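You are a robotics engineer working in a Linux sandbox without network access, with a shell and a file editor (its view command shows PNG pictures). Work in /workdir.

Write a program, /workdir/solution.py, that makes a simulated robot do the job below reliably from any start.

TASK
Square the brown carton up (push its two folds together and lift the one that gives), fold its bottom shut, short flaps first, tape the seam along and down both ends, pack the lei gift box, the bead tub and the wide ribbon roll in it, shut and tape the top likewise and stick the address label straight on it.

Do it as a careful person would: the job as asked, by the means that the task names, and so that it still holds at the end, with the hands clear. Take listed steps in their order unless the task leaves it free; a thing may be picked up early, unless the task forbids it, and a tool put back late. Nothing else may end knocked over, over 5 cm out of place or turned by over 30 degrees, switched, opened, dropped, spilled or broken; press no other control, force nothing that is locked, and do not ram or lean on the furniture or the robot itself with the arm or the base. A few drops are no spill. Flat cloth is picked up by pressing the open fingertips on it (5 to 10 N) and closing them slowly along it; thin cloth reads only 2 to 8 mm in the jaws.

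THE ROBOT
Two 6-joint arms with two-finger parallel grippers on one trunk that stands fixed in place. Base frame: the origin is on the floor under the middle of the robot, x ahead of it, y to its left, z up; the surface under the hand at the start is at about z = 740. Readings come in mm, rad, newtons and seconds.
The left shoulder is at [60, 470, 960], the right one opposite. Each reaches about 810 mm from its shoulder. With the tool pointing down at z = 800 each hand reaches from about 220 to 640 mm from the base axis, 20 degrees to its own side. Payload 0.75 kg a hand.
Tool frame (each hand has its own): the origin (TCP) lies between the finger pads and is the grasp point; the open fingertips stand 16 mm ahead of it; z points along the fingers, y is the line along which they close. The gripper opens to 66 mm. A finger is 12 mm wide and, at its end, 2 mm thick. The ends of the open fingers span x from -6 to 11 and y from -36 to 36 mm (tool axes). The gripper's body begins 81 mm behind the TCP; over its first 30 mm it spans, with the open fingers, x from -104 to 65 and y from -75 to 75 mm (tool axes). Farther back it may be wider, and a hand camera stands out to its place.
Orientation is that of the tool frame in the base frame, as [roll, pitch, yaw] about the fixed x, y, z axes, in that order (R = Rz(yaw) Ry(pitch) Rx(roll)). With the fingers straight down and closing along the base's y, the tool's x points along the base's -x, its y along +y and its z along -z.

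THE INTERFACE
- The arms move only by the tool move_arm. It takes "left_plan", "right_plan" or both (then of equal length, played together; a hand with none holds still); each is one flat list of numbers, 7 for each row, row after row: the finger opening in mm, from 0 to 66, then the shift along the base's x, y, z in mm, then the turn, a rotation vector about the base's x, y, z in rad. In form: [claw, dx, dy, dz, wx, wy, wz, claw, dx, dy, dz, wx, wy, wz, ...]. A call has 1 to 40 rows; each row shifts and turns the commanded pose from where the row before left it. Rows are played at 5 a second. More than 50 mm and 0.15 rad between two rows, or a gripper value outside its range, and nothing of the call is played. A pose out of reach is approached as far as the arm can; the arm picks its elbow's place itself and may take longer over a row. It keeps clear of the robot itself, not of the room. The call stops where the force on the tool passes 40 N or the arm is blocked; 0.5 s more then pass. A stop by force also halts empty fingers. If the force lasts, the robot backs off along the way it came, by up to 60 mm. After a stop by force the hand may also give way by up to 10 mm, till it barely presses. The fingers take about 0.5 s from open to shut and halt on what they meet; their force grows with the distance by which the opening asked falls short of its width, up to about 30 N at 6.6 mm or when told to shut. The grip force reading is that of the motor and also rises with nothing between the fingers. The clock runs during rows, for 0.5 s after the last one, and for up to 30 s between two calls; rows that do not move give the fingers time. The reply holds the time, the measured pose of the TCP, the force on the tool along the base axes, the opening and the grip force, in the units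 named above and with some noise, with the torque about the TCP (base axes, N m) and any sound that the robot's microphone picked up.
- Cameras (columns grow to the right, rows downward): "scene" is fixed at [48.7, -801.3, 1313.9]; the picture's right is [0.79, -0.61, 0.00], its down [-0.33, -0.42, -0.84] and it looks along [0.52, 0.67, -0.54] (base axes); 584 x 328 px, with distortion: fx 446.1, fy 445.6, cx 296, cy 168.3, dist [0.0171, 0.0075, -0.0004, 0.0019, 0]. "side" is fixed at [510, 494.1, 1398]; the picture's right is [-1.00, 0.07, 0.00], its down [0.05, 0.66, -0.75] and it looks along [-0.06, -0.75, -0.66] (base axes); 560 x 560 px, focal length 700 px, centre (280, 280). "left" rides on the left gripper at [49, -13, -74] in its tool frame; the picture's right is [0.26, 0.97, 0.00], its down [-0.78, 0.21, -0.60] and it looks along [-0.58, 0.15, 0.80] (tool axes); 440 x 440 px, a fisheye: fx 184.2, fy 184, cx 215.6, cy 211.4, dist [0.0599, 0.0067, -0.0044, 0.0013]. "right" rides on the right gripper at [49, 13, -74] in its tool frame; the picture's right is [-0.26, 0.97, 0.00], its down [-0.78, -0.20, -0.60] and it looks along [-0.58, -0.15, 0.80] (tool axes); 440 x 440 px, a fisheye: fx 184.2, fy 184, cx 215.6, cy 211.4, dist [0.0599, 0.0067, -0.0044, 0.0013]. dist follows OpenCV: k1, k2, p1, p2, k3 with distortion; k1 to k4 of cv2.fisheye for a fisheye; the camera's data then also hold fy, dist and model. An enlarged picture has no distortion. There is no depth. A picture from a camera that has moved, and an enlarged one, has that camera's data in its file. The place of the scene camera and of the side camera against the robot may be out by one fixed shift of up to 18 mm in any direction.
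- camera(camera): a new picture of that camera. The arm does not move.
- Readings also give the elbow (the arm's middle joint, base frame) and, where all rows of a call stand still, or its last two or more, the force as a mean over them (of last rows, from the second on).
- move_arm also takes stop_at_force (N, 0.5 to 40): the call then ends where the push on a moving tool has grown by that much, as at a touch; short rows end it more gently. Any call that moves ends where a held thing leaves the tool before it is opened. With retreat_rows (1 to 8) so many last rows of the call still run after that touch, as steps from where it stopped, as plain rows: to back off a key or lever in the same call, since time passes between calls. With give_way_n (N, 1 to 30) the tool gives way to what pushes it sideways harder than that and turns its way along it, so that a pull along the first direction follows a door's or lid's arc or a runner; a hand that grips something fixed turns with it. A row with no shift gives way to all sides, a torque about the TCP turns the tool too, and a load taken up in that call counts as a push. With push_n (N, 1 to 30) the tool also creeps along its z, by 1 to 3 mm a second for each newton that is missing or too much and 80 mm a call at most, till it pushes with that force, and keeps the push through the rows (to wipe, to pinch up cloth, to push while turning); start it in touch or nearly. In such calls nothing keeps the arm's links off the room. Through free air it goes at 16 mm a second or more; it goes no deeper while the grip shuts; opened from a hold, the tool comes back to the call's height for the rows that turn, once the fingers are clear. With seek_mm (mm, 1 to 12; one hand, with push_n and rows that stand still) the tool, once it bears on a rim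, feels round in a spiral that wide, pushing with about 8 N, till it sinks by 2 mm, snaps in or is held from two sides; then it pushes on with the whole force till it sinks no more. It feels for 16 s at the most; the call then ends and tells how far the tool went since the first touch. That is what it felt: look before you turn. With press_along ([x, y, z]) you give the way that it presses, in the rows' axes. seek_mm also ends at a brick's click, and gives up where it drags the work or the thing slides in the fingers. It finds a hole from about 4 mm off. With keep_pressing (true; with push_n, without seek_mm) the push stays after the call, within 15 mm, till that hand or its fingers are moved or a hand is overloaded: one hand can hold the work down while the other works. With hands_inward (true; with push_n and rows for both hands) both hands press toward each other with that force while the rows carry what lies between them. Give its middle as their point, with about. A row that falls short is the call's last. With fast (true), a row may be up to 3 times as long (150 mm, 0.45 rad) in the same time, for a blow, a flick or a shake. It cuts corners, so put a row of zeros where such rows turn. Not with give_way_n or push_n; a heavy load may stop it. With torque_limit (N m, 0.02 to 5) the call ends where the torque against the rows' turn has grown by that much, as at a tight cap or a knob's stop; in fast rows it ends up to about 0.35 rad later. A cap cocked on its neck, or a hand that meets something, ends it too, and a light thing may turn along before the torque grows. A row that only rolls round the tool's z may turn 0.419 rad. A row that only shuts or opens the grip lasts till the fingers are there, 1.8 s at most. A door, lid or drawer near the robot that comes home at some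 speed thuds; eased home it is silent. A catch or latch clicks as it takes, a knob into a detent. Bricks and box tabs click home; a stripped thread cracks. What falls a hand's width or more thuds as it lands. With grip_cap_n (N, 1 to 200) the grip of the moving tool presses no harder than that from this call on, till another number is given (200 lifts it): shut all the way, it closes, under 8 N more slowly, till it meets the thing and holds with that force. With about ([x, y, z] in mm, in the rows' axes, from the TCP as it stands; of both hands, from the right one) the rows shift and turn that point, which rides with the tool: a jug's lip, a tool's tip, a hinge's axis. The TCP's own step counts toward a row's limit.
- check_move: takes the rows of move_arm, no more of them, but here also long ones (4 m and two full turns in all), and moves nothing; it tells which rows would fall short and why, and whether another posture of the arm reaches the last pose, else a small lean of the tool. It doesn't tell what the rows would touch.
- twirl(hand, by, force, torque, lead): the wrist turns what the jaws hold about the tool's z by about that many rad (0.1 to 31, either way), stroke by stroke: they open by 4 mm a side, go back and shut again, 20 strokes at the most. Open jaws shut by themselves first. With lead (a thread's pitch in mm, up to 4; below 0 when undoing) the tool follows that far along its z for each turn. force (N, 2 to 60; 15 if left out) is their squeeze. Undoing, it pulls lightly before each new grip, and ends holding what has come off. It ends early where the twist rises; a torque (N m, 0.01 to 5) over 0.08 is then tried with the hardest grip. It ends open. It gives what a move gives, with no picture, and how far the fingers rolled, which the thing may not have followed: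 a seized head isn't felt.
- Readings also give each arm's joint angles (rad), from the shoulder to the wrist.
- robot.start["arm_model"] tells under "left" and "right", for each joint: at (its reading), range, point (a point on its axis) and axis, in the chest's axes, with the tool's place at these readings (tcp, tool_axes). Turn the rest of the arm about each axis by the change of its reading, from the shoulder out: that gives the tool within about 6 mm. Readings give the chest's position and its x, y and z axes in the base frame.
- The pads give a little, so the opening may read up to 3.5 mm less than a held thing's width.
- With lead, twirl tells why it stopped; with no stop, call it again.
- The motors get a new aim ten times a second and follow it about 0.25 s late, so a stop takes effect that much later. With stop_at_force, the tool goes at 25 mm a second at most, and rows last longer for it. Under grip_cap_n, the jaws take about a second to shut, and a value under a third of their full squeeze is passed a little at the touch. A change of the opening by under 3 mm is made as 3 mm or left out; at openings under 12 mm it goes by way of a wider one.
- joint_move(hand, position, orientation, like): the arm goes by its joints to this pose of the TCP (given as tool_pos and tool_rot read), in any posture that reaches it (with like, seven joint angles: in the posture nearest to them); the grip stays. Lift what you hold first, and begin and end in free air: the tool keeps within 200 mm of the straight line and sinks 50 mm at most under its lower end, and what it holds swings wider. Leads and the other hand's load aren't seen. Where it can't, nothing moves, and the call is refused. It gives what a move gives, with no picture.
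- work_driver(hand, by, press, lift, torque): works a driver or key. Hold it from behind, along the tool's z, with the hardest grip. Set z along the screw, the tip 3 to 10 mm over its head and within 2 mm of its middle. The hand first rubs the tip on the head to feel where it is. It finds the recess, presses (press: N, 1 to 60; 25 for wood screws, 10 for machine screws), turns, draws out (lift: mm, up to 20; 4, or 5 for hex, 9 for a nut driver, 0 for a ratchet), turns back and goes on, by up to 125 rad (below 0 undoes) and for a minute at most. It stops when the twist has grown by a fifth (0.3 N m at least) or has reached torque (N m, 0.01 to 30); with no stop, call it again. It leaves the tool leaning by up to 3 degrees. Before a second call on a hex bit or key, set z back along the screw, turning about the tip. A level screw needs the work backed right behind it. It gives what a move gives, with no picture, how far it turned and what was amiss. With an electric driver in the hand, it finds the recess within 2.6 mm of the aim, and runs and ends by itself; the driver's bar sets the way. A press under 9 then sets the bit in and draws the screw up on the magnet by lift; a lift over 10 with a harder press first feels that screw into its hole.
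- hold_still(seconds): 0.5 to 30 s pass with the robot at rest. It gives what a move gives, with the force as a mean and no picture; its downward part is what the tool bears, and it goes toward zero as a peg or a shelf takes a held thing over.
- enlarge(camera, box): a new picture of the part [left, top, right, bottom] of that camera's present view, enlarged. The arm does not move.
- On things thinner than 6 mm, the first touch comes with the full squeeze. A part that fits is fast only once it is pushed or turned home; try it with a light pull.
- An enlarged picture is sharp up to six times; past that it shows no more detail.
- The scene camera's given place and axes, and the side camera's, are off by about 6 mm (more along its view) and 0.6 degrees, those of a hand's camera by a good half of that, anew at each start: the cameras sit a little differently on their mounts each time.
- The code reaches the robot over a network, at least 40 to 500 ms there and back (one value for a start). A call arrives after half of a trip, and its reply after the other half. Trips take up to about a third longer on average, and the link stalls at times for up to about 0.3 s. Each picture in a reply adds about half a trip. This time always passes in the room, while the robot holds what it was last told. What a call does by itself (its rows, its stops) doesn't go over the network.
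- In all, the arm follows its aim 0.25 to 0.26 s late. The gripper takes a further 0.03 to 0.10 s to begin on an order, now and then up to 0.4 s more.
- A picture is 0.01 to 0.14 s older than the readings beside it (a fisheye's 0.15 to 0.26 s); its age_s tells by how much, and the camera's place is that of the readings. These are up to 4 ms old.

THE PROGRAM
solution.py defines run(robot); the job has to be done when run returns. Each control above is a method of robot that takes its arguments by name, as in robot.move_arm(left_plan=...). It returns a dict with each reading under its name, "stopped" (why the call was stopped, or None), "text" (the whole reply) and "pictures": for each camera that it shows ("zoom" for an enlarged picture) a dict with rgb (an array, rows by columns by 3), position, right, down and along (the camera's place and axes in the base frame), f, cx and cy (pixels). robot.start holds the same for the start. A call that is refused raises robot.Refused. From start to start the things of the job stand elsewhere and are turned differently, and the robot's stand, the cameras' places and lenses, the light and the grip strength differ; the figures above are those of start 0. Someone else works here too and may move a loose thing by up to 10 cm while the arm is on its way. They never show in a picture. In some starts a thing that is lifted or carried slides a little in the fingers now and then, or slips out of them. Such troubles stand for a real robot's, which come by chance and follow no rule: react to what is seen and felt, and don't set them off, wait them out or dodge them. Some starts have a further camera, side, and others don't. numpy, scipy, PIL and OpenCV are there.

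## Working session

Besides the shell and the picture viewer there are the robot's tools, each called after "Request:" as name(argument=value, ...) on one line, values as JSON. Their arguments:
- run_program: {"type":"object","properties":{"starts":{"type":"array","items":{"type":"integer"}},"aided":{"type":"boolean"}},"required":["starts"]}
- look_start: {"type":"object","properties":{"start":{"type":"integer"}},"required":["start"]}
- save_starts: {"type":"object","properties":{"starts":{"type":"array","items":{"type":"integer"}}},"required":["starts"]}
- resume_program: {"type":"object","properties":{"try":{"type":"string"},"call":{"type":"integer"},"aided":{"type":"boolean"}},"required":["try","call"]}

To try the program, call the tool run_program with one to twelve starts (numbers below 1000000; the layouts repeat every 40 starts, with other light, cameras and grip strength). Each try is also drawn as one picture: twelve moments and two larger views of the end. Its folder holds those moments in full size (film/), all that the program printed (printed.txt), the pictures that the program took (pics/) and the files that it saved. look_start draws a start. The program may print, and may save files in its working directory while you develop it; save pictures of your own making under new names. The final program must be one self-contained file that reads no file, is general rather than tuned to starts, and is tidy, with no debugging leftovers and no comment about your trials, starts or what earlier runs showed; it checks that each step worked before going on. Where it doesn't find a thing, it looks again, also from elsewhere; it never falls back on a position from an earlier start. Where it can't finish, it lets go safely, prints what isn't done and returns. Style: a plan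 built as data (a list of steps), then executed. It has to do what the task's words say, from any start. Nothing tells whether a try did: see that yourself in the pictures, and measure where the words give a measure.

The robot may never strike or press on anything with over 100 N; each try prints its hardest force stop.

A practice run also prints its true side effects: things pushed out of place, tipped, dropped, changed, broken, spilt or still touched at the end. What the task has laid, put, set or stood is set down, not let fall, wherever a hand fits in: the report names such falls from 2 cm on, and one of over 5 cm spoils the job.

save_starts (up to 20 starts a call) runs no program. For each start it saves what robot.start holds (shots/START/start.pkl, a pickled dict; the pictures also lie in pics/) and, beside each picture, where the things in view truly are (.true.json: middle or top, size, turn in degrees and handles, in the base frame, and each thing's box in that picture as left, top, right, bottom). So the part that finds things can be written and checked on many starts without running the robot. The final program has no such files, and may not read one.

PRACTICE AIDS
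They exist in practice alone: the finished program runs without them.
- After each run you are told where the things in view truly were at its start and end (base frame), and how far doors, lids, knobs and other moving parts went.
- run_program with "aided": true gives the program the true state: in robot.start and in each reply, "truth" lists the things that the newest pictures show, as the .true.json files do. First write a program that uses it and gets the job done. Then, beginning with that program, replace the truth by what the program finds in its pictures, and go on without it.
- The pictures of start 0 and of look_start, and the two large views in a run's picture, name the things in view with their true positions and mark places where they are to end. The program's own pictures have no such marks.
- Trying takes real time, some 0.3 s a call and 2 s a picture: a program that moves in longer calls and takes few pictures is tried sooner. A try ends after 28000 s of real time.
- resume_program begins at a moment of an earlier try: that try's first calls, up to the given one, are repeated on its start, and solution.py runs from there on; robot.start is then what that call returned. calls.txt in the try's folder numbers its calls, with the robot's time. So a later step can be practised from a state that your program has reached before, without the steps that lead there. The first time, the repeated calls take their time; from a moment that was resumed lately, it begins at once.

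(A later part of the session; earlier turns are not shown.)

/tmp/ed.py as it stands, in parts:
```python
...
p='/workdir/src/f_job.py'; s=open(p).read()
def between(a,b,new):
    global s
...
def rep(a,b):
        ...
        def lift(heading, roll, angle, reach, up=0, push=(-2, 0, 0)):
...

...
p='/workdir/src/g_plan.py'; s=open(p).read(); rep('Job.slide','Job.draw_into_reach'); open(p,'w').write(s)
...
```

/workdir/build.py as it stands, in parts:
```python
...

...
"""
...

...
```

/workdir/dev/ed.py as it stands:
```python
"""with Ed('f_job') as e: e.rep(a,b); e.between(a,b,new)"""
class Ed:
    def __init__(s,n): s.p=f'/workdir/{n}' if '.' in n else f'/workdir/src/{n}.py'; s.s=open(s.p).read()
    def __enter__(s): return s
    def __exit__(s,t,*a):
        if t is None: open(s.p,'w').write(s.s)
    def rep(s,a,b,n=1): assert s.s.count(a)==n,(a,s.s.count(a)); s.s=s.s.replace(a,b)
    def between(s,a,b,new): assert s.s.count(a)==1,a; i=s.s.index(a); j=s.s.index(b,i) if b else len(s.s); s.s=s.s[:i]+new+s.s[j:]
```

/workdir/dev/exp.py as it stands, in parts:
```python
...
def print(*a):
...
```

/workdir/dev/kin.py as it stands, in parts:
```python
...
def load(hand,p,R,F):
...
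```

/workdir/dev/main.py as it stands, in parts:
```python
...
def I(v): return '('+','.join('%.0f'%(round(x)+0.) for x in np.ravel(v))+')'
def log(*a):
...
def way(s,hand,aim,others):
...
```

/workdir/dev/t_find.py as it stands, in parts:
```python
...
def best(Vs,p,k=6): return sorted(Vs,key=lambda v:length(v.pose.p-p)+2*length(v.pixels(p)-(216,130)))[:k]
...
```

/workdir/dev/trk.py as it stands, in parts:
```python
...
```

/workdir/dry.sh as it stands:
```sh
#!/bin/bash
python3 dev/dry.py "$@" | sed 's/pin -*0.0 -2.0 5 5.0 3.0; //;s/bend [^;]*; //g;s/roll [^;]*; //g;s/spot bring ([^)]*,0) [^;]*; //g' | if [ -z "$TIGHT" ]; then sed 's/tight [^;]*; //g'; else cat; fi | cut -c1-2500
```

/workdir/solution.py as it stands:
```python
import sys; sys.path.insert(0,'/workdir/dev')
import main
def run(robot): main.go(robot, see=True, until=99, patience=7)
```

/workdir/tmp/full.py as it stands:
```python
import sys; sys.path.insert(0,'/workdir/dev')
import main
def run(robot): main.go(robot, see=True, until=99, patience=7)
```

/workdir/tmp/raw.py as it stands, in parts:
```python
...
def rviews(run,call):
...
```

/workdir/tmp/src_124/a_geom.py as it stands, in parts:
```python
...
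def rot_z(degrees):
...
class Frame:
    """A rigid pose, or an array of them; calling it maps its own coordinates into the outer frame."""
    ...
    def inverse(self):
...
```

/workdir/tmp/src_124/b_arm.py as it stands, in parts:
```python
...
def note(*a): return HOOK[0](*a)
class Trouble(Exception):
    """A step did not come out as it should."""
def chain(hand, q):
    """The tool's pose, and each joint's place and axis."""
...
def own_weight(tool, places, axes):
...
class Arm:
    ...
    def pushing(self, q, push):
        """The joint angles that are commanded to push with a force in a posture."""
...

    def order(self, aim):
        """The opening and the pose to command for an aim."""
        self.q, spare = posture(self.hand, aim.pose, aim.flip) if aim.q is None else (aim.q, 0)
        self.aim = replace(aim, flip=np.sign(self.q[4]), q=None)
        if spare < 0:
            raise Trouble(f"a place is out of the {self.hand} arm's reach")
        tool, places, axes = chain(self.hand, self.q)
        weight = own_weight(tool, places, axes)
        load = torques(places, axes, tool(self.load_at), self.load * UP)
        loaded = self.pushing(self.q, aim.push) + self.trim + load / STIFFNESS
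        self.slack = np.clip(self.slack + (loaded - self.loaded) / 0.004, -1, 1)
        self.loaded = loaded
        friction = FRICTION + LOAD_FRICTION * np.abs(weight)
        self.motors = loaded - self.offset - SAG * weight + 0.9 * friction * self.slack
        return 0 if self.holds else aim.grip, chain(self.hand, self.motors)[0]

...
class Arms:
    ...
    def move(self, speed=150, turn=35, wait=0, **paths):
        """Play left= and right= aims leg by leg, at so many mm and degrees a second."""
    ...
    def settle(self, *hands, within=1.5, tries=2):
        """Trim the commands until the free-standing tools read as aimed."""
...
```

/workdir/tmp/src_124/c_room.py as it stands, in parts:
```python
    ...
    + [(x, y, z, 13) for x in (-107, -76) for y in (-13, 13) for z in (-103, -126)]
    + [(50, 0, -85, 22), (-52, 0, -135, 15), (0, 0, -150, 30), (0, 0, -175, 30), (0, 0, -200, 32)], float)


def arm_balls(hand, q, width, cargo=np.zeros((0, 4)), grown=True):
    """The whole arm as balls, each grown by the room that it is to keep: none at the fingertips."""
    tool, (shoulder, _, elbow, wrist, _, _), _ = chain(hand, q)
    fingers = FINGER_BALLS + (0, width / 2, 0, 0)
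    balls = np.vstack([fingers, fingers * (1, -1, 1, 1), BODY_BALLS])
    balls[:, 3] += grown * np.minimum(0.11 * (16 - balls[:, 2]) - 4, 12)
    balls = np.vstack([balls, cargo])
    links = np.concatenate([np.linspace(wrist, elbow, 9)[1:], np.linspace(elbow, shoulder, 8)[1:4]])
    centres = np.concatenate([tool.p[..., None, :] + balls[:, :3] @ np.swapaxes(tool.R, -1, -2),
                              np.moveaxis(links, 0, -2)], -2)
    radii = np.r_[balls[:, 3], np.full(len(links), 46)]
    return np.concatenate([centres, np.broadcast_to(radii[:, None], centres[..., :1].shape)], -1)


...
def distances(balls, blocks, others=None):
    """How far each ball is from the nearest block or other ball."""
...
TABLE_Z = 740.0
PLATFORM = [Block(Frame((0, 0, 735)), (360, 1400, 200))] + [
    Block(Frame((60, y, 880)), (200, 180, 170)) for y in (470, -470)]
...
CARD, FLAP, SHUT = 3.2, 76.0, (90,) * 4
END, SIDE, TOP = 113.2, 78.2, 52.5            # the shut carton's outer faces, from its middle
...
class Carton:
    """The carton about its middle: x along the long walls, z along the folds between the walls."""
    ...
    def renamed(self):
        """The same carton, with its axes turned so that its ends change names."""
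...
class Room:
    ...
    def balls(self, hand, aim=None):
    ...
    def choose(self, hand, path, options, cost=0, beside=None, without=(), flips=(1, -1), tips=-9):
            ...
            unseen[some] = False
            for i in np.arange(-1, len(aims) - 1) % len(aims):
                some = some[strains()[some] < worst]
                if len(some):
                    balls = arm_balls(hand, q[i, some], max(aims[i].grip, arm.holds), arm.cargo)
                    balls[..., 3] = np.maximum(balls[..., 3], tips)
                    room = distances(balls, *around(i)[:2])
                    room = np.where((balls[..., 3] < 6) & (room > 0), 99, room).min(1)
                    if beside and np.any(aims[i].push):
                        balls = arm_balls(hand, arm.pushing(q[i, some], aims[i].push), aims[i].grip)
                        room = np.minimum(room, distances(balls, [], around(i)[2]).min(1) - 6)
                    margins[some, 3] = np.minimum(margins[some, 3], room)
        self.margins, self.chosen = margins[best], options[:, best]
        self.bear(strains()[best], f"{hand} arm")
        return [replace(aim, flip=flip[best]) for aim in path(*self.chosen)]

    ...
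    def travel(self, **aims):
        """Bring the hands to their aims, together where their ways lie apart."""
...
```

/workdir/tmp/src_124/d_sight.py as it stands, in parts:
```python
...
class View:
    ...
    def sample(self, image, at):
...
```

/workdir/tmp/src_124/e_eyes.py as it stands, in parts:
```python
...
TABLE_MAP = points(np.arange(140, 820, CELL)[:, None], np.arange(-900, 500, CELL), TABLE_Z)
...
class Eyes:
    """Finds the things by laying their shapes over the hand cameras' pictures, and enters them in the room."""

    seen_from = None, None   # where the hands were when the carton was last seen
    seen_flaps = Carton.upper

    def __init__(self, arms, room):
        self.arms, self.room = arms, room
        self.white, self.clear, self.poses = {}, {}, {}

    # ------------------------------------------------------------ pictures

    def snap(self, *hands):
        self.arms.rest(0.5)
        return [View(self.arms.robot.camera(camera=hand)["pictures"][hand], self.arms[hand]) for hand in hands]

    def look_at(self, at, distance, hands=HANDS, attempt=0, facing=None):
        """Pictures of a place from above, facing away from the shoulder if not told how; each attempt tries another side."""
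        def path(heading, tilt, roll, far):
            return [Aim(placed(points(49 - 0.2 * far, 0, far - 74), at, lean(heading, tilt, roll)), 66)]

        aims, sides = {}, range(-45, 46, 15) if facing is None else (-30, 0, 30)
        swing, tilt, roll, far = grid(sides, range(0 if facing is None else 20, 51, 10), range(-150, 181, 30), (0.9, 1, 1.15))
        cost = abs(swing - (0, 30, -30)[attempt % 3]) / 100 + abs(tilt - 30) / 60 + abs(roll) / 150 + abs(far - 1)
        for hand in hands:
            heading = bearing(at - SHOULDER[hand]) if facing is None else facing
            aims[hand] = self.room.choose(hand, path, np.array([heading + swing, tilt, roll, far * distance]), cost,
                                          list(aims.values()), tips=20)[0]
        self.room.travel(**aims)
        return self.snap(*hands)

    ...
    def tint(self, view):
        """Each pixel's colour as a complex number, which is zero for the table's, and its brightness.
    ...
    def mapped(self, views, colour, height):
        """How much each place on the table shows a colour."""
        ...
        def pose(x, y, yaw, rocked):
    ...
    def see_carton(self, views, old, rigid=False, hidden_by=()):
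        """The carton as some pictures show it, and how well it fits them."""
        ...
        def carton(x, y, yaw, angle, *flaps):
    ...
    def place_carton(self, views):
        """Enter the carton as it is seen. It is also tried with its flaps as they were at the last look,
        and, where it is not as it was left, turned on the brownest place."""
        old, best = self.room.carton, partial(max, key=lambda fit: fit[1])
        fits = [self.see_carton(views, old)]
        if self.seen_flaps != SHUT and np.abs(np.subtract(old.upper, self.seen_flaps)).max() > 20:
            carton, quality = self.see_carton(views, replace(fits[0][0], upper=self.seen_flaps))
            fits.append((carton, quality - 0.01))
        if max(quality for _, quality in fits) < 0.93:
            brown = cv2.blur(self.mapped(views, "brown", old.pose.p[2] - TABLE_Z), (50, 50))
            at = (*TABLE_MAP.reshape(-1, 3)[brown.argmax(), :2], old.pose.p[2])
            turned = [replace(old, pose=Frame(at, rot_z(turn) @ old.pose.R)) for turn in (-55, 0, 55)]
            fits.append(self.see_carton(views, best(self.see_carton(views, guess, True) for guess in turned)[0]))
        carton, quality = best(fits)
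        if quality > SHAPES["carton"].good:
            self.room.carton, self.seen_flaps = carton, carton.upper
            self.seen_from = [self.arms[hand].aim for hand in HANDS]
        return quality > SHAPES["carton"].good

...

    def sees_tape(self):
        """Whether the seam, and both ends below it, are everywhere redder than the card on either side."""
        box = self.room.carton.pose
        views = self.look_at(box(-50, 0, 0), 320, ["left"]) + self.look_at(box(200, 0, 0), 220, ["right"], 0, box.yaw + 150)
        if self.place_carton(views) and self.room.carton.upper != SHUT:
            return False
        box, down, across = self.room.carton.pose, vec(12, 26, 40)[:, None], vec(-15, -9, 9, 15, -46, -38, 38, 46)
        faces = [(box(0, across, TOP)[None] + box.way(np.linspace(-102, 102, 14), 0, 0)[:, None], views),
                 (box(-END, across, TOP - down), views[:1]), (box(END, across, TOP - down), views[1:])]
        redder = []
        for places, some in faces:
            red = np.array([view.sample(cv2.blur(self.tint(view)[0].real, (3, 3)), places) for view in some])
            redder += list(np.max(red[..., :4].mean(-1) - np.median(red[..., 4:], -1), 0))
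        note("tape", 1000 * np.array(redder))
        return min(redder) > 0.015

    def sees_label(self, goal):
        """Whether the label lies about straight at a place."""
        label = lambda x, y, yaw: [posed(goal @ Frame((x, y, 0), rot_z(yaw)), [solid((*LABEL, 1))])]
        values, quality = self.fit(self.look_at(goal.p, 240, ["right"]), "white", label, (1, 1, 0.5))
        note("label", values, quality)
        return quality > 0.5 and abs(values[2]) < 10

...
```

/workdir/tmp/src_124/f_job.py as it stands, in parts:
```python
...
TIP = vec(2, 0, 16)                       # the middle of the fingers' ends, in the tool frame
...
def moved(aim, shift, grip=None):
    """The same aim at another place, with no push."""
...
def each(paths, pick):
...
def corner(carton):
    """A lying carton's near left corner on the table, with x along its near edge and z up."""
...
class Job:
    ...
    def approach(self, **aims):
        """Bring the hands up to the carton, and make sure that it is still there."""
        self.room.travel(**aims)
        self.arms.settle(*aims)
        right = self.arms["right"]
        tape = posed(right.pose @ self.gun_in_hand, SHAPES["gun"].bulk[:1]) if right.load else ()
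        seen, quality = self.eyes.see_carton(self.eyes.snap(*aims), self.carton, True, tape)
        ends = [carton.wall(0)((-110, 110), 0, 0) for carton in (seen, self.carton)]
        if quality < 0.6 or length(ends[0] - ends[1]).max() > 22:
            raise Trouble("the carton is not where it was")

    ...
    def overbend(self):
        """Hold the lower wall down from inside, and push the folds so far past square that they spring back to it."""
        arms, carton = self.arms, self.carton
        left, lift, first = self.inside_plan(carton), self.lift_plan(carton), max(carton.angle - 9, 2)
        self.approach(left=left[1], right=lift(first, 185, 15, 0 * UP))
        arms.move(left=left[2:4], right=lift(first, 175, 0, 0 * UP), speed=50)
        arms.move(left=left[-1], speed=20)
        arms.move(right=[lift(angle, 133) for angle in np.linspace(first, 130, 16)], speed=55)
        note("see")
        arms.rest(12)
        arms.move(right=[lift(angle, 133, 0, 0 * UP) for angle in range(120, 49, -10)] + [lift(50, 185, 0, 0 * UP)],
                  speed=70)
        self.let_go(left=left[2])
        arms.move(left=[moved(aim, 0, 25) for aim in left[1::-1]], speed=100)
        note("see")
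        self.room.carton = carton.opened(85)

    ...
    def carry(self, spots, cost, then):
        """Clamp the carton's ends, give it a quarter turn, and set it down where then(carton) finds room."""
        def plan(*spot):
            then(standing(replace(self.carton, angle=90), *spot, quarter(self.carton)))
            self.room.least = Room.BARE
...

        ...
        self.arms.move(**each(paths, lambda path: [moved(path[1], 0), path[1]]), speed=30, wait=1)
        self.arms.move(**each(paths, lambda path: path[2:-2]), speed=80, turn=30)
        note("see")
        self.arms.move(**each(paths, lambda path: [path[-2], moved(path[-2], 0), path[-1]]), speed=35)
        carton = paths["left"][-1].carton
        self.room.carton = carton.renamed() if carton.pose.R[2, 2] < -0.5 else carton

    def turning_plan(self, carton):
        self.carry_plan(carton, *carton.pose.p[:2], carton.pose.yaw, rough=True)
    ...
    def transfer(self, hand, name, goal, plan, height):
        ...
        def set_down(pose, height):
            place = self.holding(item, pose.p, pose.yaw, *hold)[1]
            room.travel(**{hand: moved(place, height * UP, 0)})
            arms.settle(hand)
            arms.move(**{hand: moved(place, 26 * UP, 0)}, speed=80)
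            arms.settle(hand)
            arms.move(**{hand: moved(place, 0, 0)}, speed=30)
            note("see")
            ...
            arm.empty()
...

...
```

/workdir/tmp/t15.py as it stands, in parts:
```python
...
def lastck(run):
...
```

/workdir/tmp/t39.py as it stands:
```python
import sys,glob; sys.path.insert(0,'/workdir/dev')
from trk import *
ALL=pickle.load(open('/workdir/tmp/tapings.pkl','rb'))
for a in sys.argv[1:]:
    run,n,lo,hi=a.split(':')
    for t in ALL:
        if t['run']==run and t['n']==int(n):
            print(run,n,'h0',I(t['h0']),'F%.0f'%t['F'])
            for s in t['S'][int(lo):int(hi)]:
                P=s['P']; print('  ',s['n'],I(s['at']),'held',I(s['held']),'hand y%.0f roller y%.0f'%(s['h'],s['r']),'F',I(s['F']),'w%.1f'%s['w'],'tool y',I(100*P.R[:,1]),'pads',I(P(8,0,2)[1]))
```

```bash
cd /workdir && grep "  tape (" runs/124_*/log.txt | sed 's/runs.124_start//;s/.log.txt//' | cut -c1-130; python3 tmp/t39.py 124_start53:378:0:30 124_start53:529:0:30 | cut -c1-110
```

```text
36:408    tape (46,35,36,47,60,73,86,95,102,107,110,109,110,112,111,102,100,118,117,85)
36:829    tape (51,46,50,55,67,74,80,83,90,102,105,104,110,104,84,83,48,114,116,75)
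37:456    tape (82,75,69,66,67,71,76,81,83,86,89,88,91,101,117,116,113,97,67,78)
37:878    tape (72,67,67,71,77,82,86,88,88,91,91,91,96,108,100,96,91,114,76,74)
38:461    tape (73,61,51,47,50,55,63,70,75,79,89,105,109,113,112,115,115,118,109,79)
38:859    tape (32,31,39,51,60,68,75,80,83,87,89,105,110,117,76,73,68,111,111,73)
48:520    tape (48,42,37,39,45,56,64,70,73,80,82,85,102,108,112,107,112,111,75,75)
48:917    tape (39,39,45,52,60,66,75,78,83,84,84,86,87,103,87,80,72,86,73,71)
52:455    tape (65,53,51,52,63,74,81,86,92,96,100,100,111,110,120,111,110,120,121,68)
52:991    tape (68,59,59,66,72,78,87,92,96,101,102,100,99,115,97,94,94,115,89,88)
53:471    tape (21,11,28,36,37,44,46,49,67,80,102,116,124,127,103,105,101,119,82,82)
53:483    tape (20,8,25,37,43,46,64,75,81,85,108,119,125,125,106,101,103,106,80,80)
53:516    tape (11,7,24,40,46,44,47,59,75,94,116,121,125,127,107,105,101,117,81,80)
53:622    tape (13,27,35,32,41,43,58,71,91,113,117,122,124,125,104,101,98,120,89,82)
53:634    tape (-15,-2,11,27,40,53,67,77,86,92,91,102,116,122,101,94,90,122,79,81)
53:747    tape (-21,-15,-1,16,38,48,58,69,75,77,77,95,113,120,101,93,91,119,78,81)
53:759    tape (6,4,16,34,40,38,54,71,83,92,99,120,125,125,107,101,97,115,82,78)
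53:859    tape (20,34,36,40,44,47,64,80,98,113,116,129,128,125,108,105,102,115,90,78)
53:1330    tape (18,23,34,38,41,50,62,69,76,96,114,121,125,125,106,108,104,119,81,75)
56:447    tape (74,66,60,62,67,70,77,82,83,84,89,89,99,110,109,106,103,116,93,80)
56:879    tape (68,67,63,69,76,82,83,90,90,92,92,90,91,112,111,100,63,98,67,72)
59:414    tape (1,1,0,1,1,1,78,84,87,89,92,93,92,99,1,-3,0,104,79,81)
59:518    tape (84,75,70,70,72,75,79,84,86,90,92,91,110,106,114,116,115,118,77,83)
59:910    tape (58,64,68,74,79,85,87,90,94,94,96,95,96,97,92,84,82,106,73,85)
60:415    tape (75,69,62,60,62,68,73,78,82,86,89,88,87,103,115,113,113,104,76,78)
62:437    tape (75,65,55,54,55,61,70,74,80,81,85,94,99,106,115,117,115,116,109,79)
62:840    tape (52,47,49,60,68,76,81,86,90,88,93,103,106,105,91,83,80,111,112,75)
70:525    tape (56,50,48,51,55,63,67,72,86,92,90,92,93,88,108,105,105,116,116,81)
124_start53 378 h0 (131,33,140) F32
   387 (139,12) held (132,34,141) hand y7 roller y7 F (0,0,-3) w21.8 tool y (-53,0,85) pads (14)
   390 (125,12) held (133,35,140) hand y6 roller y4 F (9,2,-6) w21.8 tool y (-52,0,86) pads (13)
   393 (125,30) held (132,33,141) hand y6 roller y6 F (7,0,-7) w21.8 tool y (-52,0,85) pads (14)
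   396 (125,44) held (131,31,142) hand y7 roller y8 F (8,1,-7) w21.8 tool y (-53,-1,85) pads (15)
   399 (126,72) held (131,33,140) hand y9 roller y9 F (6,5,-4) w21.8 tool y (-63,1,77) pads (14)
   402 (93,72) held (136,35,139) hand y9 roller y4 F (4,4,-3) w21.8 tool y (-86,0,51) pads (15)
   405 (93,64) held (139,39,136) hand y10 roller y1 F (4,4,3) w21.8 tool y (-94,-1,34) pads (17)
   408 (60,64) held (138,39,136) hand y6 roller y-2 F (2,3,4) w21.8 tool y (-100,0,9) pads (13)
   411 (60,64) held (134,41,138) hand y7 roller y3 F (2,4,4) w21.8 tool y (-100,0,9) pads (14)
   414 (30,64) held (133,40,138) hand y7 roller y4 F (2,3,5) w21.8 tool y (-100,0,0) pads (14)
   426 (-20,64) held (132,39,139) hand y7 roller y5 F (1,3,4) w21.8 tool y (-100,0,-8) pads (13)
   429 (-65,64) held (133,38,140) hand y7 roller y5 F (2,-3,3) w21.8 tool y (-99,0,-17) pads (13)
   432 (-103,64) held (132,38,140) hand y6 roller y5 F (2,-2,3) w21.8 tool y (-98,0,-20) pads (12)
   435 (-133,68) held (132,37,139) hand y6 roller y4 F (4,-4,-5) w21.8 tool y (-44,-1,-90) pads (9)
   438 (-133,40) held (132,37,139) hand y7 roller y5 F (4,-3,-3) w21.8 tool y (-18,0,-98) pads (12)
   449 (-125,40) held (134,42,135) hand y8 roller y2 F (-11,2,-6) w22.2 tool y (-17,0,-99) pads (10)
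   452 (-125,4) held (133,43,134) hand y7 roller y1 F (-8,0,-2) w22.2 tool y (-23,1,-97) pads (12)
   455 (-131,4) held (134,44,132) hand y13 roller y6 F (-1,1,-7) w22.2 tool y (-24,0,-97) pads (19)
124_start53 529 h0 (128,34,144) F32
   539 (139,12) held (130,35,145) hand y3 roller y2 F (-3,-2,-3) w21.8 tool y (-52,0,85) pads (8)
   542 (125,12) held (132,33,145) hand y6 roller y3 F (14,4,-5) w21.8 tool y (-52,0,85) pads (9)
   545 (125,30) held (131,31,144) hand y6 roller y4 F (7,1,-7) w21.8 tool y (-52,0,85) pads (10)
   548 (125,44) held (131,33,143) hand y6 roller y3 F (7,0,-7) w21.8 tool y (-52,0,85) pads (10)
   551 (126,72) held (129,33,143) hand y12 roller y11 F (6,4,-4) w21.8 tool y (-63,1,77) pads (15)
   554 (93,72) held (131,32,143) hand y9 roller y6 F (4,4,-3) w21.8 tool y (-86,0,51) pads (14)
   557 (93,64) held (132,39,139) hand y8 roller y2 F (4,3,3) w21.8 tool y (-94,-1,34) pads (13)
   560 (60,64) held (130,38,143) hand y7 roller y5 F (2,3,5) w21.8 tool y (-100,0,9) pads (10)
   563 (30,64) held (134,39,139) hand y6 roller y-2 F (1,2,5) w21.8 tool y (-100,1,0) pads (10)
   566 (30,64) held (131,36,142) hand y7 roller y3 F (2,4,5) w21.8 tool y (-100,0,0) pads (12)
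   578 (-20,64) held (131,38,141) hand y7 roller y3 F (1,3,2) w21.8 tool y (-100,0,-7) pads (11)
   581 (-65,64) held (131,39,140) hand y7 roller y2 F (2,-2,3) w21.8 tool y (-99,1,-17) pads (11)
   584 (-103,64) held (130,37,142) hand y6 roller y3 F (2,-2,3) w21.8 tool y (-98,0,-21) pads (11)
   587 (-133,68) held (128,35,143) hand y9 roller y8 F (4,-3,-5) w21.8 tool y (-44,0,-90) pads (11)
   590 (-133,40) held (128,35,142) hand y8 roller y7 F (5,-3,-3) w21.8 tool y (-17,0,-98) pads (11)
   600 (-125,40) held (132,41,140) hand y7 roller y1 F (-12,3,-5) w21.8 tool y (-17,1,-98) pads (9)
   603 (-125,4) held (131,41,140) hand y7 roller y3 F (-8,1,-2) w21.8 tool y (-22,1,-97) pads (11)
   606 (-131,4) held (131,42,138) hand y12 roller y6 F (-2,1,-6) w21.8 tool y (-24,0,-97) pads (17)
```

```bash
cd /workdir && python3 tools_mont.py tmp/m.png 2 0.85 runs/124_start53/f0471.jpg runs/124_start53/f0747.jpg runs/124_start59/f0414.jpg runs/124_start53/f1330.jpg
```

```text
(no output)
```

View /workdir/tmp/m.png

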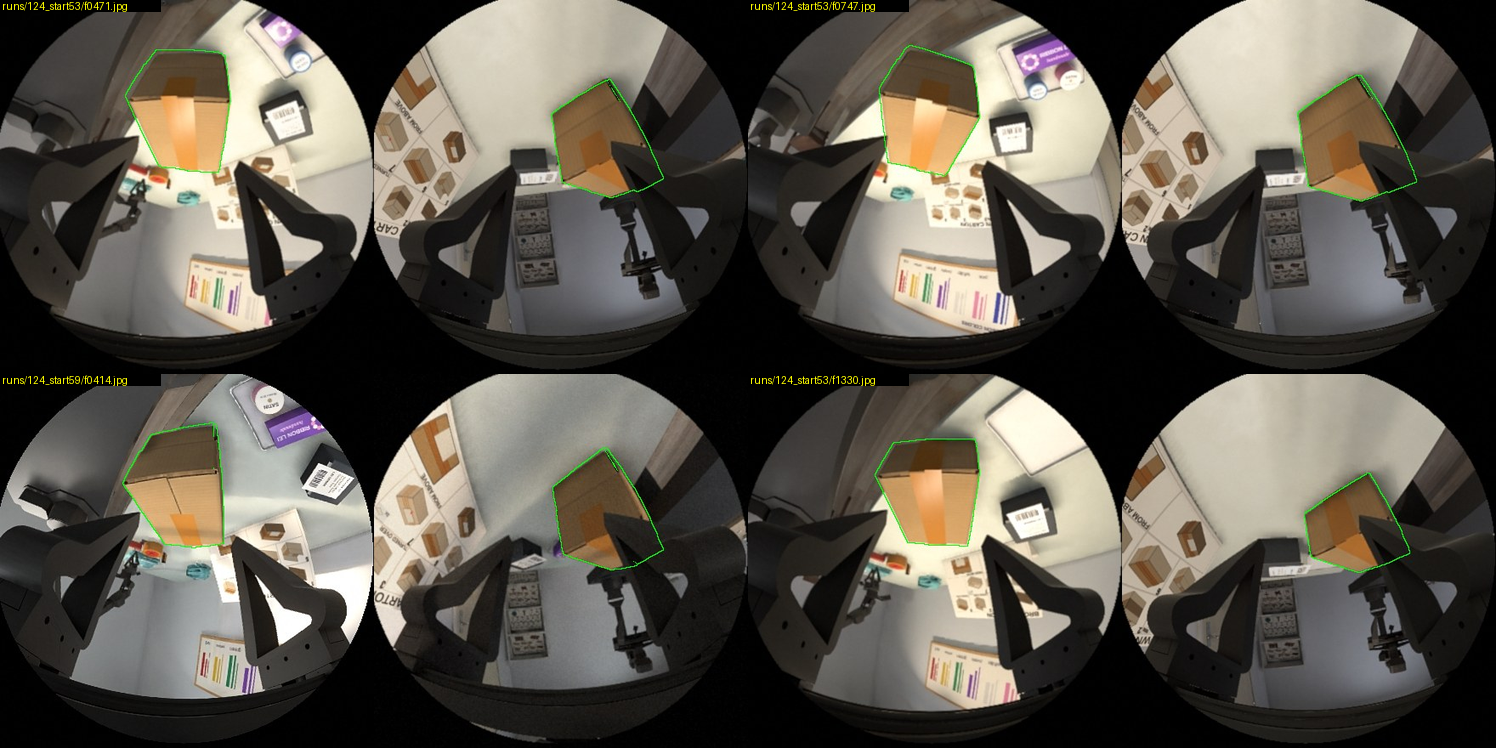

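```bash
cd /workdir && cat tmp/raw.py; cat > tmp/t42.py <<'E'
import sys,glob; sys.path.insert(0,'/workdir/dev'); sys.path.insert(0,'/workdir/tmp')
from trk import *
from raw import *
b_arm.HOOK[0]=lambda *a:0
for d in sorted(glob.glob('/workdir/runs/12[2-4]_*')):
    run=os.path.basename(d)
    for l in open(d+'/log.txt'):
        w=l.split()
        if len(w)==3 and w[1]=='tape' and w[2][0]=='(':
            old=np.array(eval(w[2])); n=int(w[0])
            if old.min()>30: continue
            views=rviews(run,n); j=lastck(run,n); j=j[1] if isinstance(j,tuple) else j
            box=j.eyes.see_carton(views,pickle.load(open(f'{d}/f{n:04d}.pkl','rb'))['carton'])[0].pose
            across=vec(-15,-9,9,15,-46,-38,38,46); places=box(0,across,TOP)[None]+box.way(np.linspace(-102,102,14),0,0)[:,None]
            print(run,n,I(old[:14]))
            for v in views:
                s=v.sample(cv2.blur(np.float32(v.rgb/j.eyes.white[v.hand]).sum(-1),(3,3)),places)
                print('      ',v.hand,I(100*(s[:,:4].mean(-1)/np.median(s[:,4:],-1)-1)))
E
python3 tmp/t42.py
```

```text
import sys,glob,re,pickle,os,json,functools
sys.path.insert(0,'/workdir/tmp')
from t15 import *
@functools.cache
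def index(run):
    out=[]
    for f in glob.glob(f'/workdir/runs/{run}/pics/*.json'):
        m=re.search(r'(\d+)_(left|right)\.json',f)
        if m: j=json.load(open(f)); out.append((int(m[1]),m[2],np.array(j['position']),f[:-4]+'png'))
    return out
def rviews(run,call):
    d=pickle.load(open(f'/workdir/runs/{run}/f{call:04d}.pkl','rb')); V=[]
    for x in d['views']:
        v=View.__new__(View); v.__dict__.update(x); p=(chain(v.hand,v.joints)[0]@v.mount).p
        f=min((e for e in index(run) if e[1]==v.hand),key=lambda e:length(e[2]-p)+1e-4*abs(e[0]-v.n))[3]
        v.rgb=np.array(Image.open(f).convert('RGB')); V.append(v)
    return V,dTraceback (most recent call last):
  File "/workdir/tmp/t42.py", line 12, in <module>
    views=rviews(run,n); j=lastck(run,n); j=j[1] if isinstance(j,tuple) else j
  File "/workdir/tmp/raw.py", line 15, in rviews
    f=min((e for e in index(run) if e[1]==v.hand),key=lambda e:length(e[2]-p)+1e-4*abs(e[0]-v.n))[3]
      ~~~^^^^^^^^^^^^^^^^^^^^^^^^^^^^^^^^^^^^^^^^^^^^^^^^^^^^^^^^^^^^^^^^^^^^^^^^^^^^^^^^^^^^^^^^
ValueError: min() iterable argument is empty
```

```bash
cd /workdir && ls runs/122_start14/pics | wc -l; ls runs/124_start53/pics | wc -l; df -h /workdir | tail -1; sed -i 's/glob.glob(.\/workdir\/runs\/12\[2-4\]_\*.)/glob.glob("\/workdir\/runs\/12[3-4]_*")/; s/views=rviews(run,n);/views=rviews(run,n)[0];/' tmp/t42.py; grep -n "def lastck" -A4 tmp/t15.py; python3 tmp/t42.py
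```

```text
0
720
/dev/vda        252G  6.4G   75G   8% /
11:def lastck(run):
12-    f=max(glob.glob(f'/workdir/runs/{run}/ck_*.pkl'),key=lambda f:int(f.split('_')[-1][:-4])); return pickle.load(open(f,'rb'))[1]
13-if __name__=='__main__':
14-    j=lastck('122_start16'); V,d=jviews('122_start16',558); print(j.eyes.white)
15-    for v,pts in zip(V,([(280,125),(285,150),(270,180),(200,90),(180,160),(215,190),(330,230),(350,100),(120,60)],[(230,190),(200,190),(170,170),(200,100),(60,150),(320,110)])):ls: cannot access 'runs/122_start14/pics': No such file or directory
Traceback (most recent call last):
  File "/workdir/tmp/t42.py", line 12, in <module>
    views=rviews(run,n)[0]; j=lastck(run,n); j=j[1] if isinstance(j,tuple) else j
                              ~~~~~~^^^^^^^
TypeError: lastck() takes 1 positional argument but 2 were given
```

```bash
cd /workdir && sed -i 's/lastck(run,n)/lastck(run)/' tmp/t42.py; python3 tmp/t42.py
```

```text
123_start15 804 (59,70,71,77,77,78,82,89,94,98,98,98,98,101)
       left (20,-7,-8,-9,-10,-12,-13,-13,-14,-16,-17,-16,-15,-16)
       right (-52,-41,-29,-18,-10,-7,-5,-5,-4,9,19,31,32,79)
123_start20 404 (39,31,35,49,59,73,82,85,89,90,92,98,111,120)
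       left (3,8,5,0,-3,-7,-10,-12,-13,-15,-16,-15,-16,-18)
       right (-30,-41,-32,-22,-10,-5,-5,-7,-7,-2,8,14,24,30)
123_start20 416 (42,32,37,50,65,71,76,88,93,92,97,95,112,121)
       left (6,9,4,0,-4,-7,-8,-14,-15,-15,-17,-18,-18,-19)
       right (-30,-47,-47,-42,-28,-18,-8,-10,-7,-6,0,12,21,30)
123_start20 523 (45,37,36,49,62,71,79,85,90,88,92,109,116,124)
       left (3,7,5,-1,-3,-7,-9,-13,-14,-15,-16,-17,-16,-17)
       right (-27,-43,-36,-25,-13,-5,-2,-5,-6,5,16,24,32,28)
123_start20 535 (35,33,39,53,64,69,78,87,91,98,101,103,114,122)
       left (9,8,3,-1,-5,-5,-10,-13,-13,-16,-16,-18,-17,-16)
       right (-30,-47,-46,-36,-26,-15,-7,-10,-8,-7,3,15,25,30)
123_start20 624 (40,35,39,49,66,72,82,87,89,93,95,96,114,124)
       left (6,8,5,1,-4,-8,-9,-14,-15,-15,-17,-17,-17,-17)
       right (-32,-45,-45,-38,-27,-17,-12,-12,-5,-6,7,15,31,32)
123_start20 730 (20,18,29,47,64,76,77,85,90,99,109,113,118,122)
       left (15,15,7,0,-4,-9,-9,-13,-15,-15,-16,-17,-16,-17)
       right (-15,-21,-12,-5,-3,-3,-1,13,26,41,38,34,32,25)
123_start20 742 (7,25,40,62,74,79,87,91,92,96,98,93,96,113)
       left (22,11,4,-4,-9,-10,-11,-13,-14,-16,-17,-17,-17,-19)
       right (-23,-44,-45,-45,-36,-26,-16,-6,-5,-5,-5,6,14,24)
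123_start20 830 (45,28,33,45,62,73,77,89,88,90,92,92,117,130)
       left (8,11,6,2,-4,-8,-9,-14,-13,-15,-16,-17,-16,-17)
       right (-26,-42,-43,-38,-25,-14,-6,-4,-5,-6,0,11,24,24)
123_start20 942 (34,24,30,42,59,70,78,85,87,89,92,113,121,128)
       left (12,13,8,1,-4,-7,-8,-12,-13,-16,-16,-17,-16,-17)
       right (-27,-40,-27,-16,-8,-6,-6,-7,-7,5,17,25,30,26)
123_start20 1322 (0,-2,-2,-2,1,-2,2,0,0,6,14,28,30,118)
       left (-1,1,2,1,0,2,-1,3,1,0,-1,-1,-3,-24)
       right (-30,-45,-43,-33,-21,-5,-2,1,4,9,28,38,57,31)
123_start30 421 (61,45,36,41,51,62,69,72,82,96,113,108,115,117)
       left (14,5,6,5,1,-3,-6,-9,-13,-13,-16,-16,-17,-17)
       right (-30,-26,-16,-8,-1,-2,-3,-1,14,29,34,35,38,45)
123_start30 495 (58,34,32,42,52,65,70,76,82,91,105,114,123,116)
       left (21,7,8,5,1,-3,-7,-9,-10,-13,-15,-17,-17,-17)
       right (-20,-15,-11,-6,-3,-2,-3,-5,-3,5,11,18,30,54)
123_start32 837 (26,26,31,42,54,65,73,81,84,88,89,89,110,112)
       left (21,13,9,3,-3,-7,-9,-12,-13,-15,-15,-15,-15,-16)
       right (-73,-71,-70,-68,-59,-47,-34,-25,-20,-12,-3,9,18,67)
123_start33 416 (53,35,28,33,40,49,60,68,82,102,113,120,120,115)
       left (13,8,11,9,6,1,-3,-7,-10,-11,-13,-14,-15,-16)
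       right (-41,-33,-20,-11,-7,-6,-5,-2,12,23,35,38,36,44)
123_start34 383 (87,72,67,68,70,73,77,84,91,94,97,98,95,113)
       left (-11,-6,-4,-5,-6,-7,-9,-12,-13,-14,-15,-16,-15,-19)
       right (-38,-51,-50,-49,-46,-36,-25,-13,-8,-6,-4,5,17,39)
123_start34 395 (86,72,67,70,73,78,82,89,97,99,103,106,103,118)
       left (-5,-6,-6,-7,-8,-9,-10,-13,-16,-17,-17,-18,-17,-20)
       right (-25,-49,-52,-50,-48,-43,-32,-20,-10,-7,-6,2,16,33)
123_start35 894 (54,56,54,56,63,69,75,79,84,85,88,104,116,120)
       left (18,-2,-1,-3,-6,-8,-11,-13,-14,-15,-15,-15,-15,-19)
       right (-54,-56,-49,-37,-26,-16,-14,-11,-8,-5,7,15,25,44)
123_start8 410 (57,57,48,44,47,55,62,72,79,91,106,119,119,117)
       left (17,1,4,4,3,-1,-5,-9,-10,-11,-14,-15,-16,-16)
       right (-31,-31,-18,-6,1,5,3,7,21,31,40,37,33,31)
123_start8 422 (60,57,50,46,51,61,70,78,85,91,98,106,116,120)
       left (27,0,2,3,1,-2,-5,-8,-12,-13,-16,-18,-19,-21)
       right (-37,-45,-37,-24,-11,-3,-4,-3,-2,4,14,22,31,30)
123_start8 457 (51,59,51,46,51,61,68,76,81,84,89,105,115,121)
       left (35,0,2,2,0,-3,-6,-8,-10,-11,-14,-15,-16,-16)
       right (-39,-50,-46,-33,-21,-11,-6,-6,-4,3,14,22,30,30)
124_start53 471 (21,11,28,36,37,44,46,49,67,80,102,116,124,127)
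       left (31,12,15,15,12,6,0,-4,-7,-9,-12,-13,-13,-15)
       right (-49,-53,-42,-28,-16,-12,-8,-6,-3,9,19,30,32,29)
124_start53 483 (20,8,25,37,43,46,64,75,81,85,108,119,125,125)
       left (28,13,14,12,5,-2,-8,-12,-15,-16,-17,-17,-16,-18)
       right (-51,-55,-43,-30,-18,-13,-10,-7,-3,11,19,30,29,23)
124_start53 516 (11,7,24,40,46,44,47,59,75,94,116,121,125,127)
       left (28,13,13,11,7,2,-2,-6,-9,-10,-12,-13,-14,-18)
       right (-51,-49,-34,-21,-13,-9,-5,-5,4,18,27,34,29,24)
124_start53 622 (13,27,35,32,41,43,58,71,91,113,117,122,124,125)
       left (42,17,19,16,11,5,0,-5,-8,-10,-12,-13,-13,-16)
       right (-18,-22,-15,-10,-8,-6,-4,7,19,31,39,35,29,25)
124_start53 634 (-15,-2,11,27,40,53,67,77,86,92,91,102,116,122)
       left (49,23,13,7,1,-4,-8,-12,-14,-14,-15,-15,-14,-19)
       right (-55,-60,-49,-36,-23,-16,-13,-9,-6,0,14,19,30,27)
124_start53 747 (-21,-15,-1,16,38,48,58,69,75,77,77,95,113,120)
       left (53,25,14,7,2,-3,-6,-9,-10,-11,-13,-13,-13,-17)
       right (-57,-68,-63,-51,-38,-23,-16,-12,-8,-5,9,17,27,30)
124_start53 759 (6,4,16,34,40,38,54,71,83,92,99,120,125,125)
       left (38,15,15,11,7,0,-5,-10,-13,-15,-17,-18,-17,-20)
       right (-43,-51,-37,-26,-16,-14,-12,-10,-7,2,12,17,20,21)
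124_start53 859 (20,34,36,40,44,47,64,80,98,113,116,129,128,125)
       left (30,17,17,14,9,4,-1,-6,-9,-10,-12,-13,-14,-17)
       right (5,-11,-2,-1,3,3,4,10,15,23,31,24,22,21)
124_start53 1330 (18,23,34,38,41,50,62,69,76,96,114,121,125,125)
       left (31,23,22,15,6,0,-5,-8,-10,-12,-13,-13,-14,-22)
       right (-53,-42,-30,-20,-16,-13,-11,-8,1,13,24,35,35,51)
124_start59 414 (1,1,0,1,1,1,78,84,87,89,92,93,92,99)
       left (0,0,0,0,-1,-1,-12,-13,-14,-13,-16,-16,-15,-16)
       right (-74,-82,-80,-74,-73,-69,-55,-39,-24,-15,-9,-5,11,53)
```

```bash
cd /workdir && cat > tmp/e1.py <<'E'
from ed import *
with Ed('b_arm') as e:
    e.rep('''    def order(self, aim):
''','''    def believed(self, q, push):
        """The joint angles that the robot then takes the arm to have, as it keeps it clear of its stand."""
        return self.pushing(q, push) - self.offset - SAG * own_weight(*chain(self.hand, q))

    def order(self, aim):
''')
with Ed('c_room') as e:
    e.rep('''                    if beside and np.any(aims[i].push):
''','''                    balls = arm_balls(hand, arm.believed(q[i, some], aims[i].push), aims[i].grip, grown=False)
                    room = np.minimum(room, distances(balls[:, :-LINK_BALLS], PLATFORM[:1]).min(1) - 12)
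                    if beside and np.any(aims[i].push):
''')
    e.rep('''(0, 0, -200, 32)], float)
''','''(0, 0, -200, 32)], float)
LINK_BALLS = 11   # the rest of the arm
''')
    e.rep('np.full(len(links), 46)','np.full(LINK_BALLS, 46)')
with Ed('e_eyes') as e:
    e.between('''    def sees_tape(self):''','''    def sees_label''','''    def sees_tape(self):
        """Whether the seam, and both ends below it, are everywhere redder than the card on either side, or gleam."""
        def standing_out(view, places, image=None):
            seen = view.sample(cv2.blur(np.float32(self.tint(view)[0].real if image is None else image), (3, 3)), places)
            return seen[..., :4].mean(-1) - np.median(seen[..., 4:], -1)

        box = self.room.carton.pose
        left, = self.look_at(box(-50, 0, 0), 320, ["left"])
        right, = self.look_at(box(200, 0, 0), 220, ["right"], 0, box.yaw + 150)
        if self.place_carton([left, right]) and self.room.carton.upper != SHUT:
            return False
        box, down, across = self.room.carton.pose, vec(12, 26, 40)[:, None], vec(-15, -9, 9, 15, -46, -38, 38, 46)
        seam = box(np.linspace(-102, 102, 14)[:, None], across, TOP)
        gleam = standing_out(left, seam, np.log(left.rgb.sum(-1) + 1) / 5)
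        taped = np.r_[np.max([standing_out(left, seam), standing_out(right, seam), gleam], 0),
                      standing_out(left, box(-END, across, TOP - down)), standing_out(right, box(END, across, TOP - down))]
        note("tape", 1000 * taped)
        return taped.min() > 0.015

''')
    e.rep('''    def look_at(self, at, distance, hands=HANDS, attempt=0, facing=None):''','''    def look_at(self, at, distance, hands=HANDS, attempt=0, facing=None, beside=()):''')
    e.rep('''                                          list(aims.values()), tips=20)[0]''','''                                          [*aims.values(), *beside], tips=20)[0]''')
    e.rep('''    seen_flaps = Carton.upper
''','''    seen_flaps = Carton.upper
    maybe = ()               # how else it may lie, after a turn that was cut short
''')
    e.rep('''        if max(quality for _, quality in fits) < 0.93:
            brown = cv2.blur(self.mapped(views, "brown", old.pose.p[2] - TABLE_Z), (50, 50))
            at = (*TABLE_MAP.reshape(-1, 3)[brown.argmax(), :2], old.pose.p[2])
            turned = [replace(old, pose=Frame(at, rot_z(turn) @ old.pose.R)) for turn in (-55, 0, 55)]
            fits.append(self.see_carton(views, best(self.see_carton(views, guess, True) for guess in turned)[0]))
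''','''        for lost in (old, *self.maybe) if self.maybe or max(quality for _, quality in fits) < 0.93 else ():
            brown = cv2.blur(self.mapped(views, "brown", lost.pose.p[2] - TABLE_Z), (50, 50))
            at = (*TABLE_MAP.reshape(-1, 3)[brown.argmax(), :2], lost.pose.p[2])
            turned = [replace(lost, pose=Frame(at, rot_z(turn) @ lost.pose.R)) for turn in (-55, 0, 55)]
            fits.append(self.see_carton(views, best(self.see_carton(views, guess, True) for guess in turned)[0]))
''')
    e.rep('''            self.room.carton, self.seen_flaps = carton, carton.upper
''','''            self.room.carton, self.seen_flaps, self.maybe = carton, carton.upper, ()
''')
with Ed('f_job') as e:
    e.rep('''        seen, quality = self.eyes.see_carton(self.eyes.snap(*aims), self.carton, True, tape)
        ends''','''        self.check_carton(self.eyes.snap(*aims), tape)

    def check_carton(self, views, hidden_by=()):
        seen, quality = self.eyes.see_carton(views, self.carton, True, hidden_by)
        ends''')
    e.rep('''        self.arms.move(**each(paths, lambda path: path[2:-2]), speed=80, turn=30)
''','''        carton = paths["left"][-1].carton
        self.eyes.maybe = turned, = [carton.renamed() if carton.pose.R[2, 2] < -0.5 else carton]
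        self.arms.move(**each(paths, lambda path: path[2:-2]), speed=80, turn=30)
''')
    e.rep('''        carton = paths["left"][-1].carton
        self.room.carton = carton.renamed() if carton.pose.R[2, 2] < -0.5 else carton
''','''        self.room.carton, self.eyes.maybe = turned, ()
''')
    e.rep('''        arms.move(left=left[2:4], right=lift(first, 175, 0, 0 * UP), speed=50)
        arms.move(left=left[-1], speed=20)
''','''        way_in = [moved(aim, (4 + 3 * min(self.room.failures, 2)) * UP) for aim in left[2:4]]
        arms.move(left=way_in, right=lift(first, 175, 0, 0 * UP), speed=50)
        arms.move(left=left[-1], speed=20)
        note("inside", corner(carton).inverse()(arms["left"].pose(TIP)))
        if corner(carton).inverse()(arms["left"].pose(TIP))[1] < 6:
            raise Trouble("the fingertips have not got into the carton")
''')
    e.rep('''            room.travel(**{hand: moved(place, height * UP, 0)})
            arms.settle(hand)
''','''            room.travel(**{hand: moved(place, height * UP, 0)})
            if height > 100:
                self.check_carton(self.eyes.look_at(self.carton.pose.p, 380, [OTHER[hand]], beside=[arm.aim]))
            arms.settle(hand)
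''')
E
PYTHONPATH=dev python3 tmp/e1.py; sed -n '/def look_at/,/return self.snap/p' src/e_eyes.py; ls runs/124_start70/ck_*; grep -n "== 7" runs/124_start{70,56,48}/log.txt
```

```text
    def look_at(self, at, distance, hands=HANDS, attempt=0, facing=None, beside=()):
        """Pictures of a place from above, facing away from the shoulder if not told how; each attempt tries another side."""
        def path(heading, tilt, roll, far):
            return [Aim(placed(points(49 - 0.2 * far, 0, far - 74), at, lean(heading, tilt, roll)), 66)]

        aims, sides = {}, range(-45, 46, 15) if facing is None else (-30, 0, 30)
        swing, tilt, roll, far = grid(sides, range(0 if facing is None else 20, 51, 10), range(-150, 181, 30), (0.9, 1, 1.15))
        cost = abs(swing - (0, 30, -30)[attempt % 3]) / 100 + abs(tilt - 30) / 60 + abs(roll) / 150 + abs(far - 1)
        for hand in hands:
            heading = bearing(at - SHOULDER[hand]) if facing is None else facing
            aims[hand] = self.room.choose(hand, path, np.array([heading + swing, tilt, roll, far * distance]), cost,
                                          [*aims.values(), *beside], tips=20)[0]
        self.room.travel(**aims)
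        return self.snap(*hands)
runs/124_start70/ck_110.pkl
runs/124_start70/ck_172.pkl
runs/124_start70/ck_213.pkl
runs/124_start70/ck_248.pkl
runs/124_start70/ck_276.pkl
runs/124_start70/ck_300.pkl
runs/124_start70/ck_525.pkl
runs/124_start70/ck_579.pkl
runs/124_start70/ck_609.pkl
runs/124_start70/ck_654.pkl
runs/124_start70/ck_704.pkl
runs/124_start70/ck_740.pkl
runs/124_start70/ck_793.pkl
runs/124_start70/ck_98.pkl
runs/124_start70/log.txt:69:300 == 7 tape the bottom t720 17:58
runs/124_start56/log.txt:66:281 == 7 tape the bottom t750 17:58
runs/124_start48/log.txt:100:357 == 7 tape the bottom t748 17:59
```

```bash
cd /workdir && ls && wc -l src/* && cat build.py && cat dry.sh && cat tmp/full.py
```

```text
best.sh
build.py
dev
dry.sh
last.sh
logs.sh
old
pics
runs
shots
solution.py
src
src_old
start0
step.sh
sum.sh
tlog.sh
tmp
tools_mont.py
      0 src/__pycache__
    112 src/a_geom.py
    304 src/b_arm.py
    313 src/c_room.py
     92 src/d_sight.py
    417 src/e_eyes.py
   1005 src/f_job.py
     55 src/g_plan.py
   2298 totalwc: src/__pycache__: Is a directory
```

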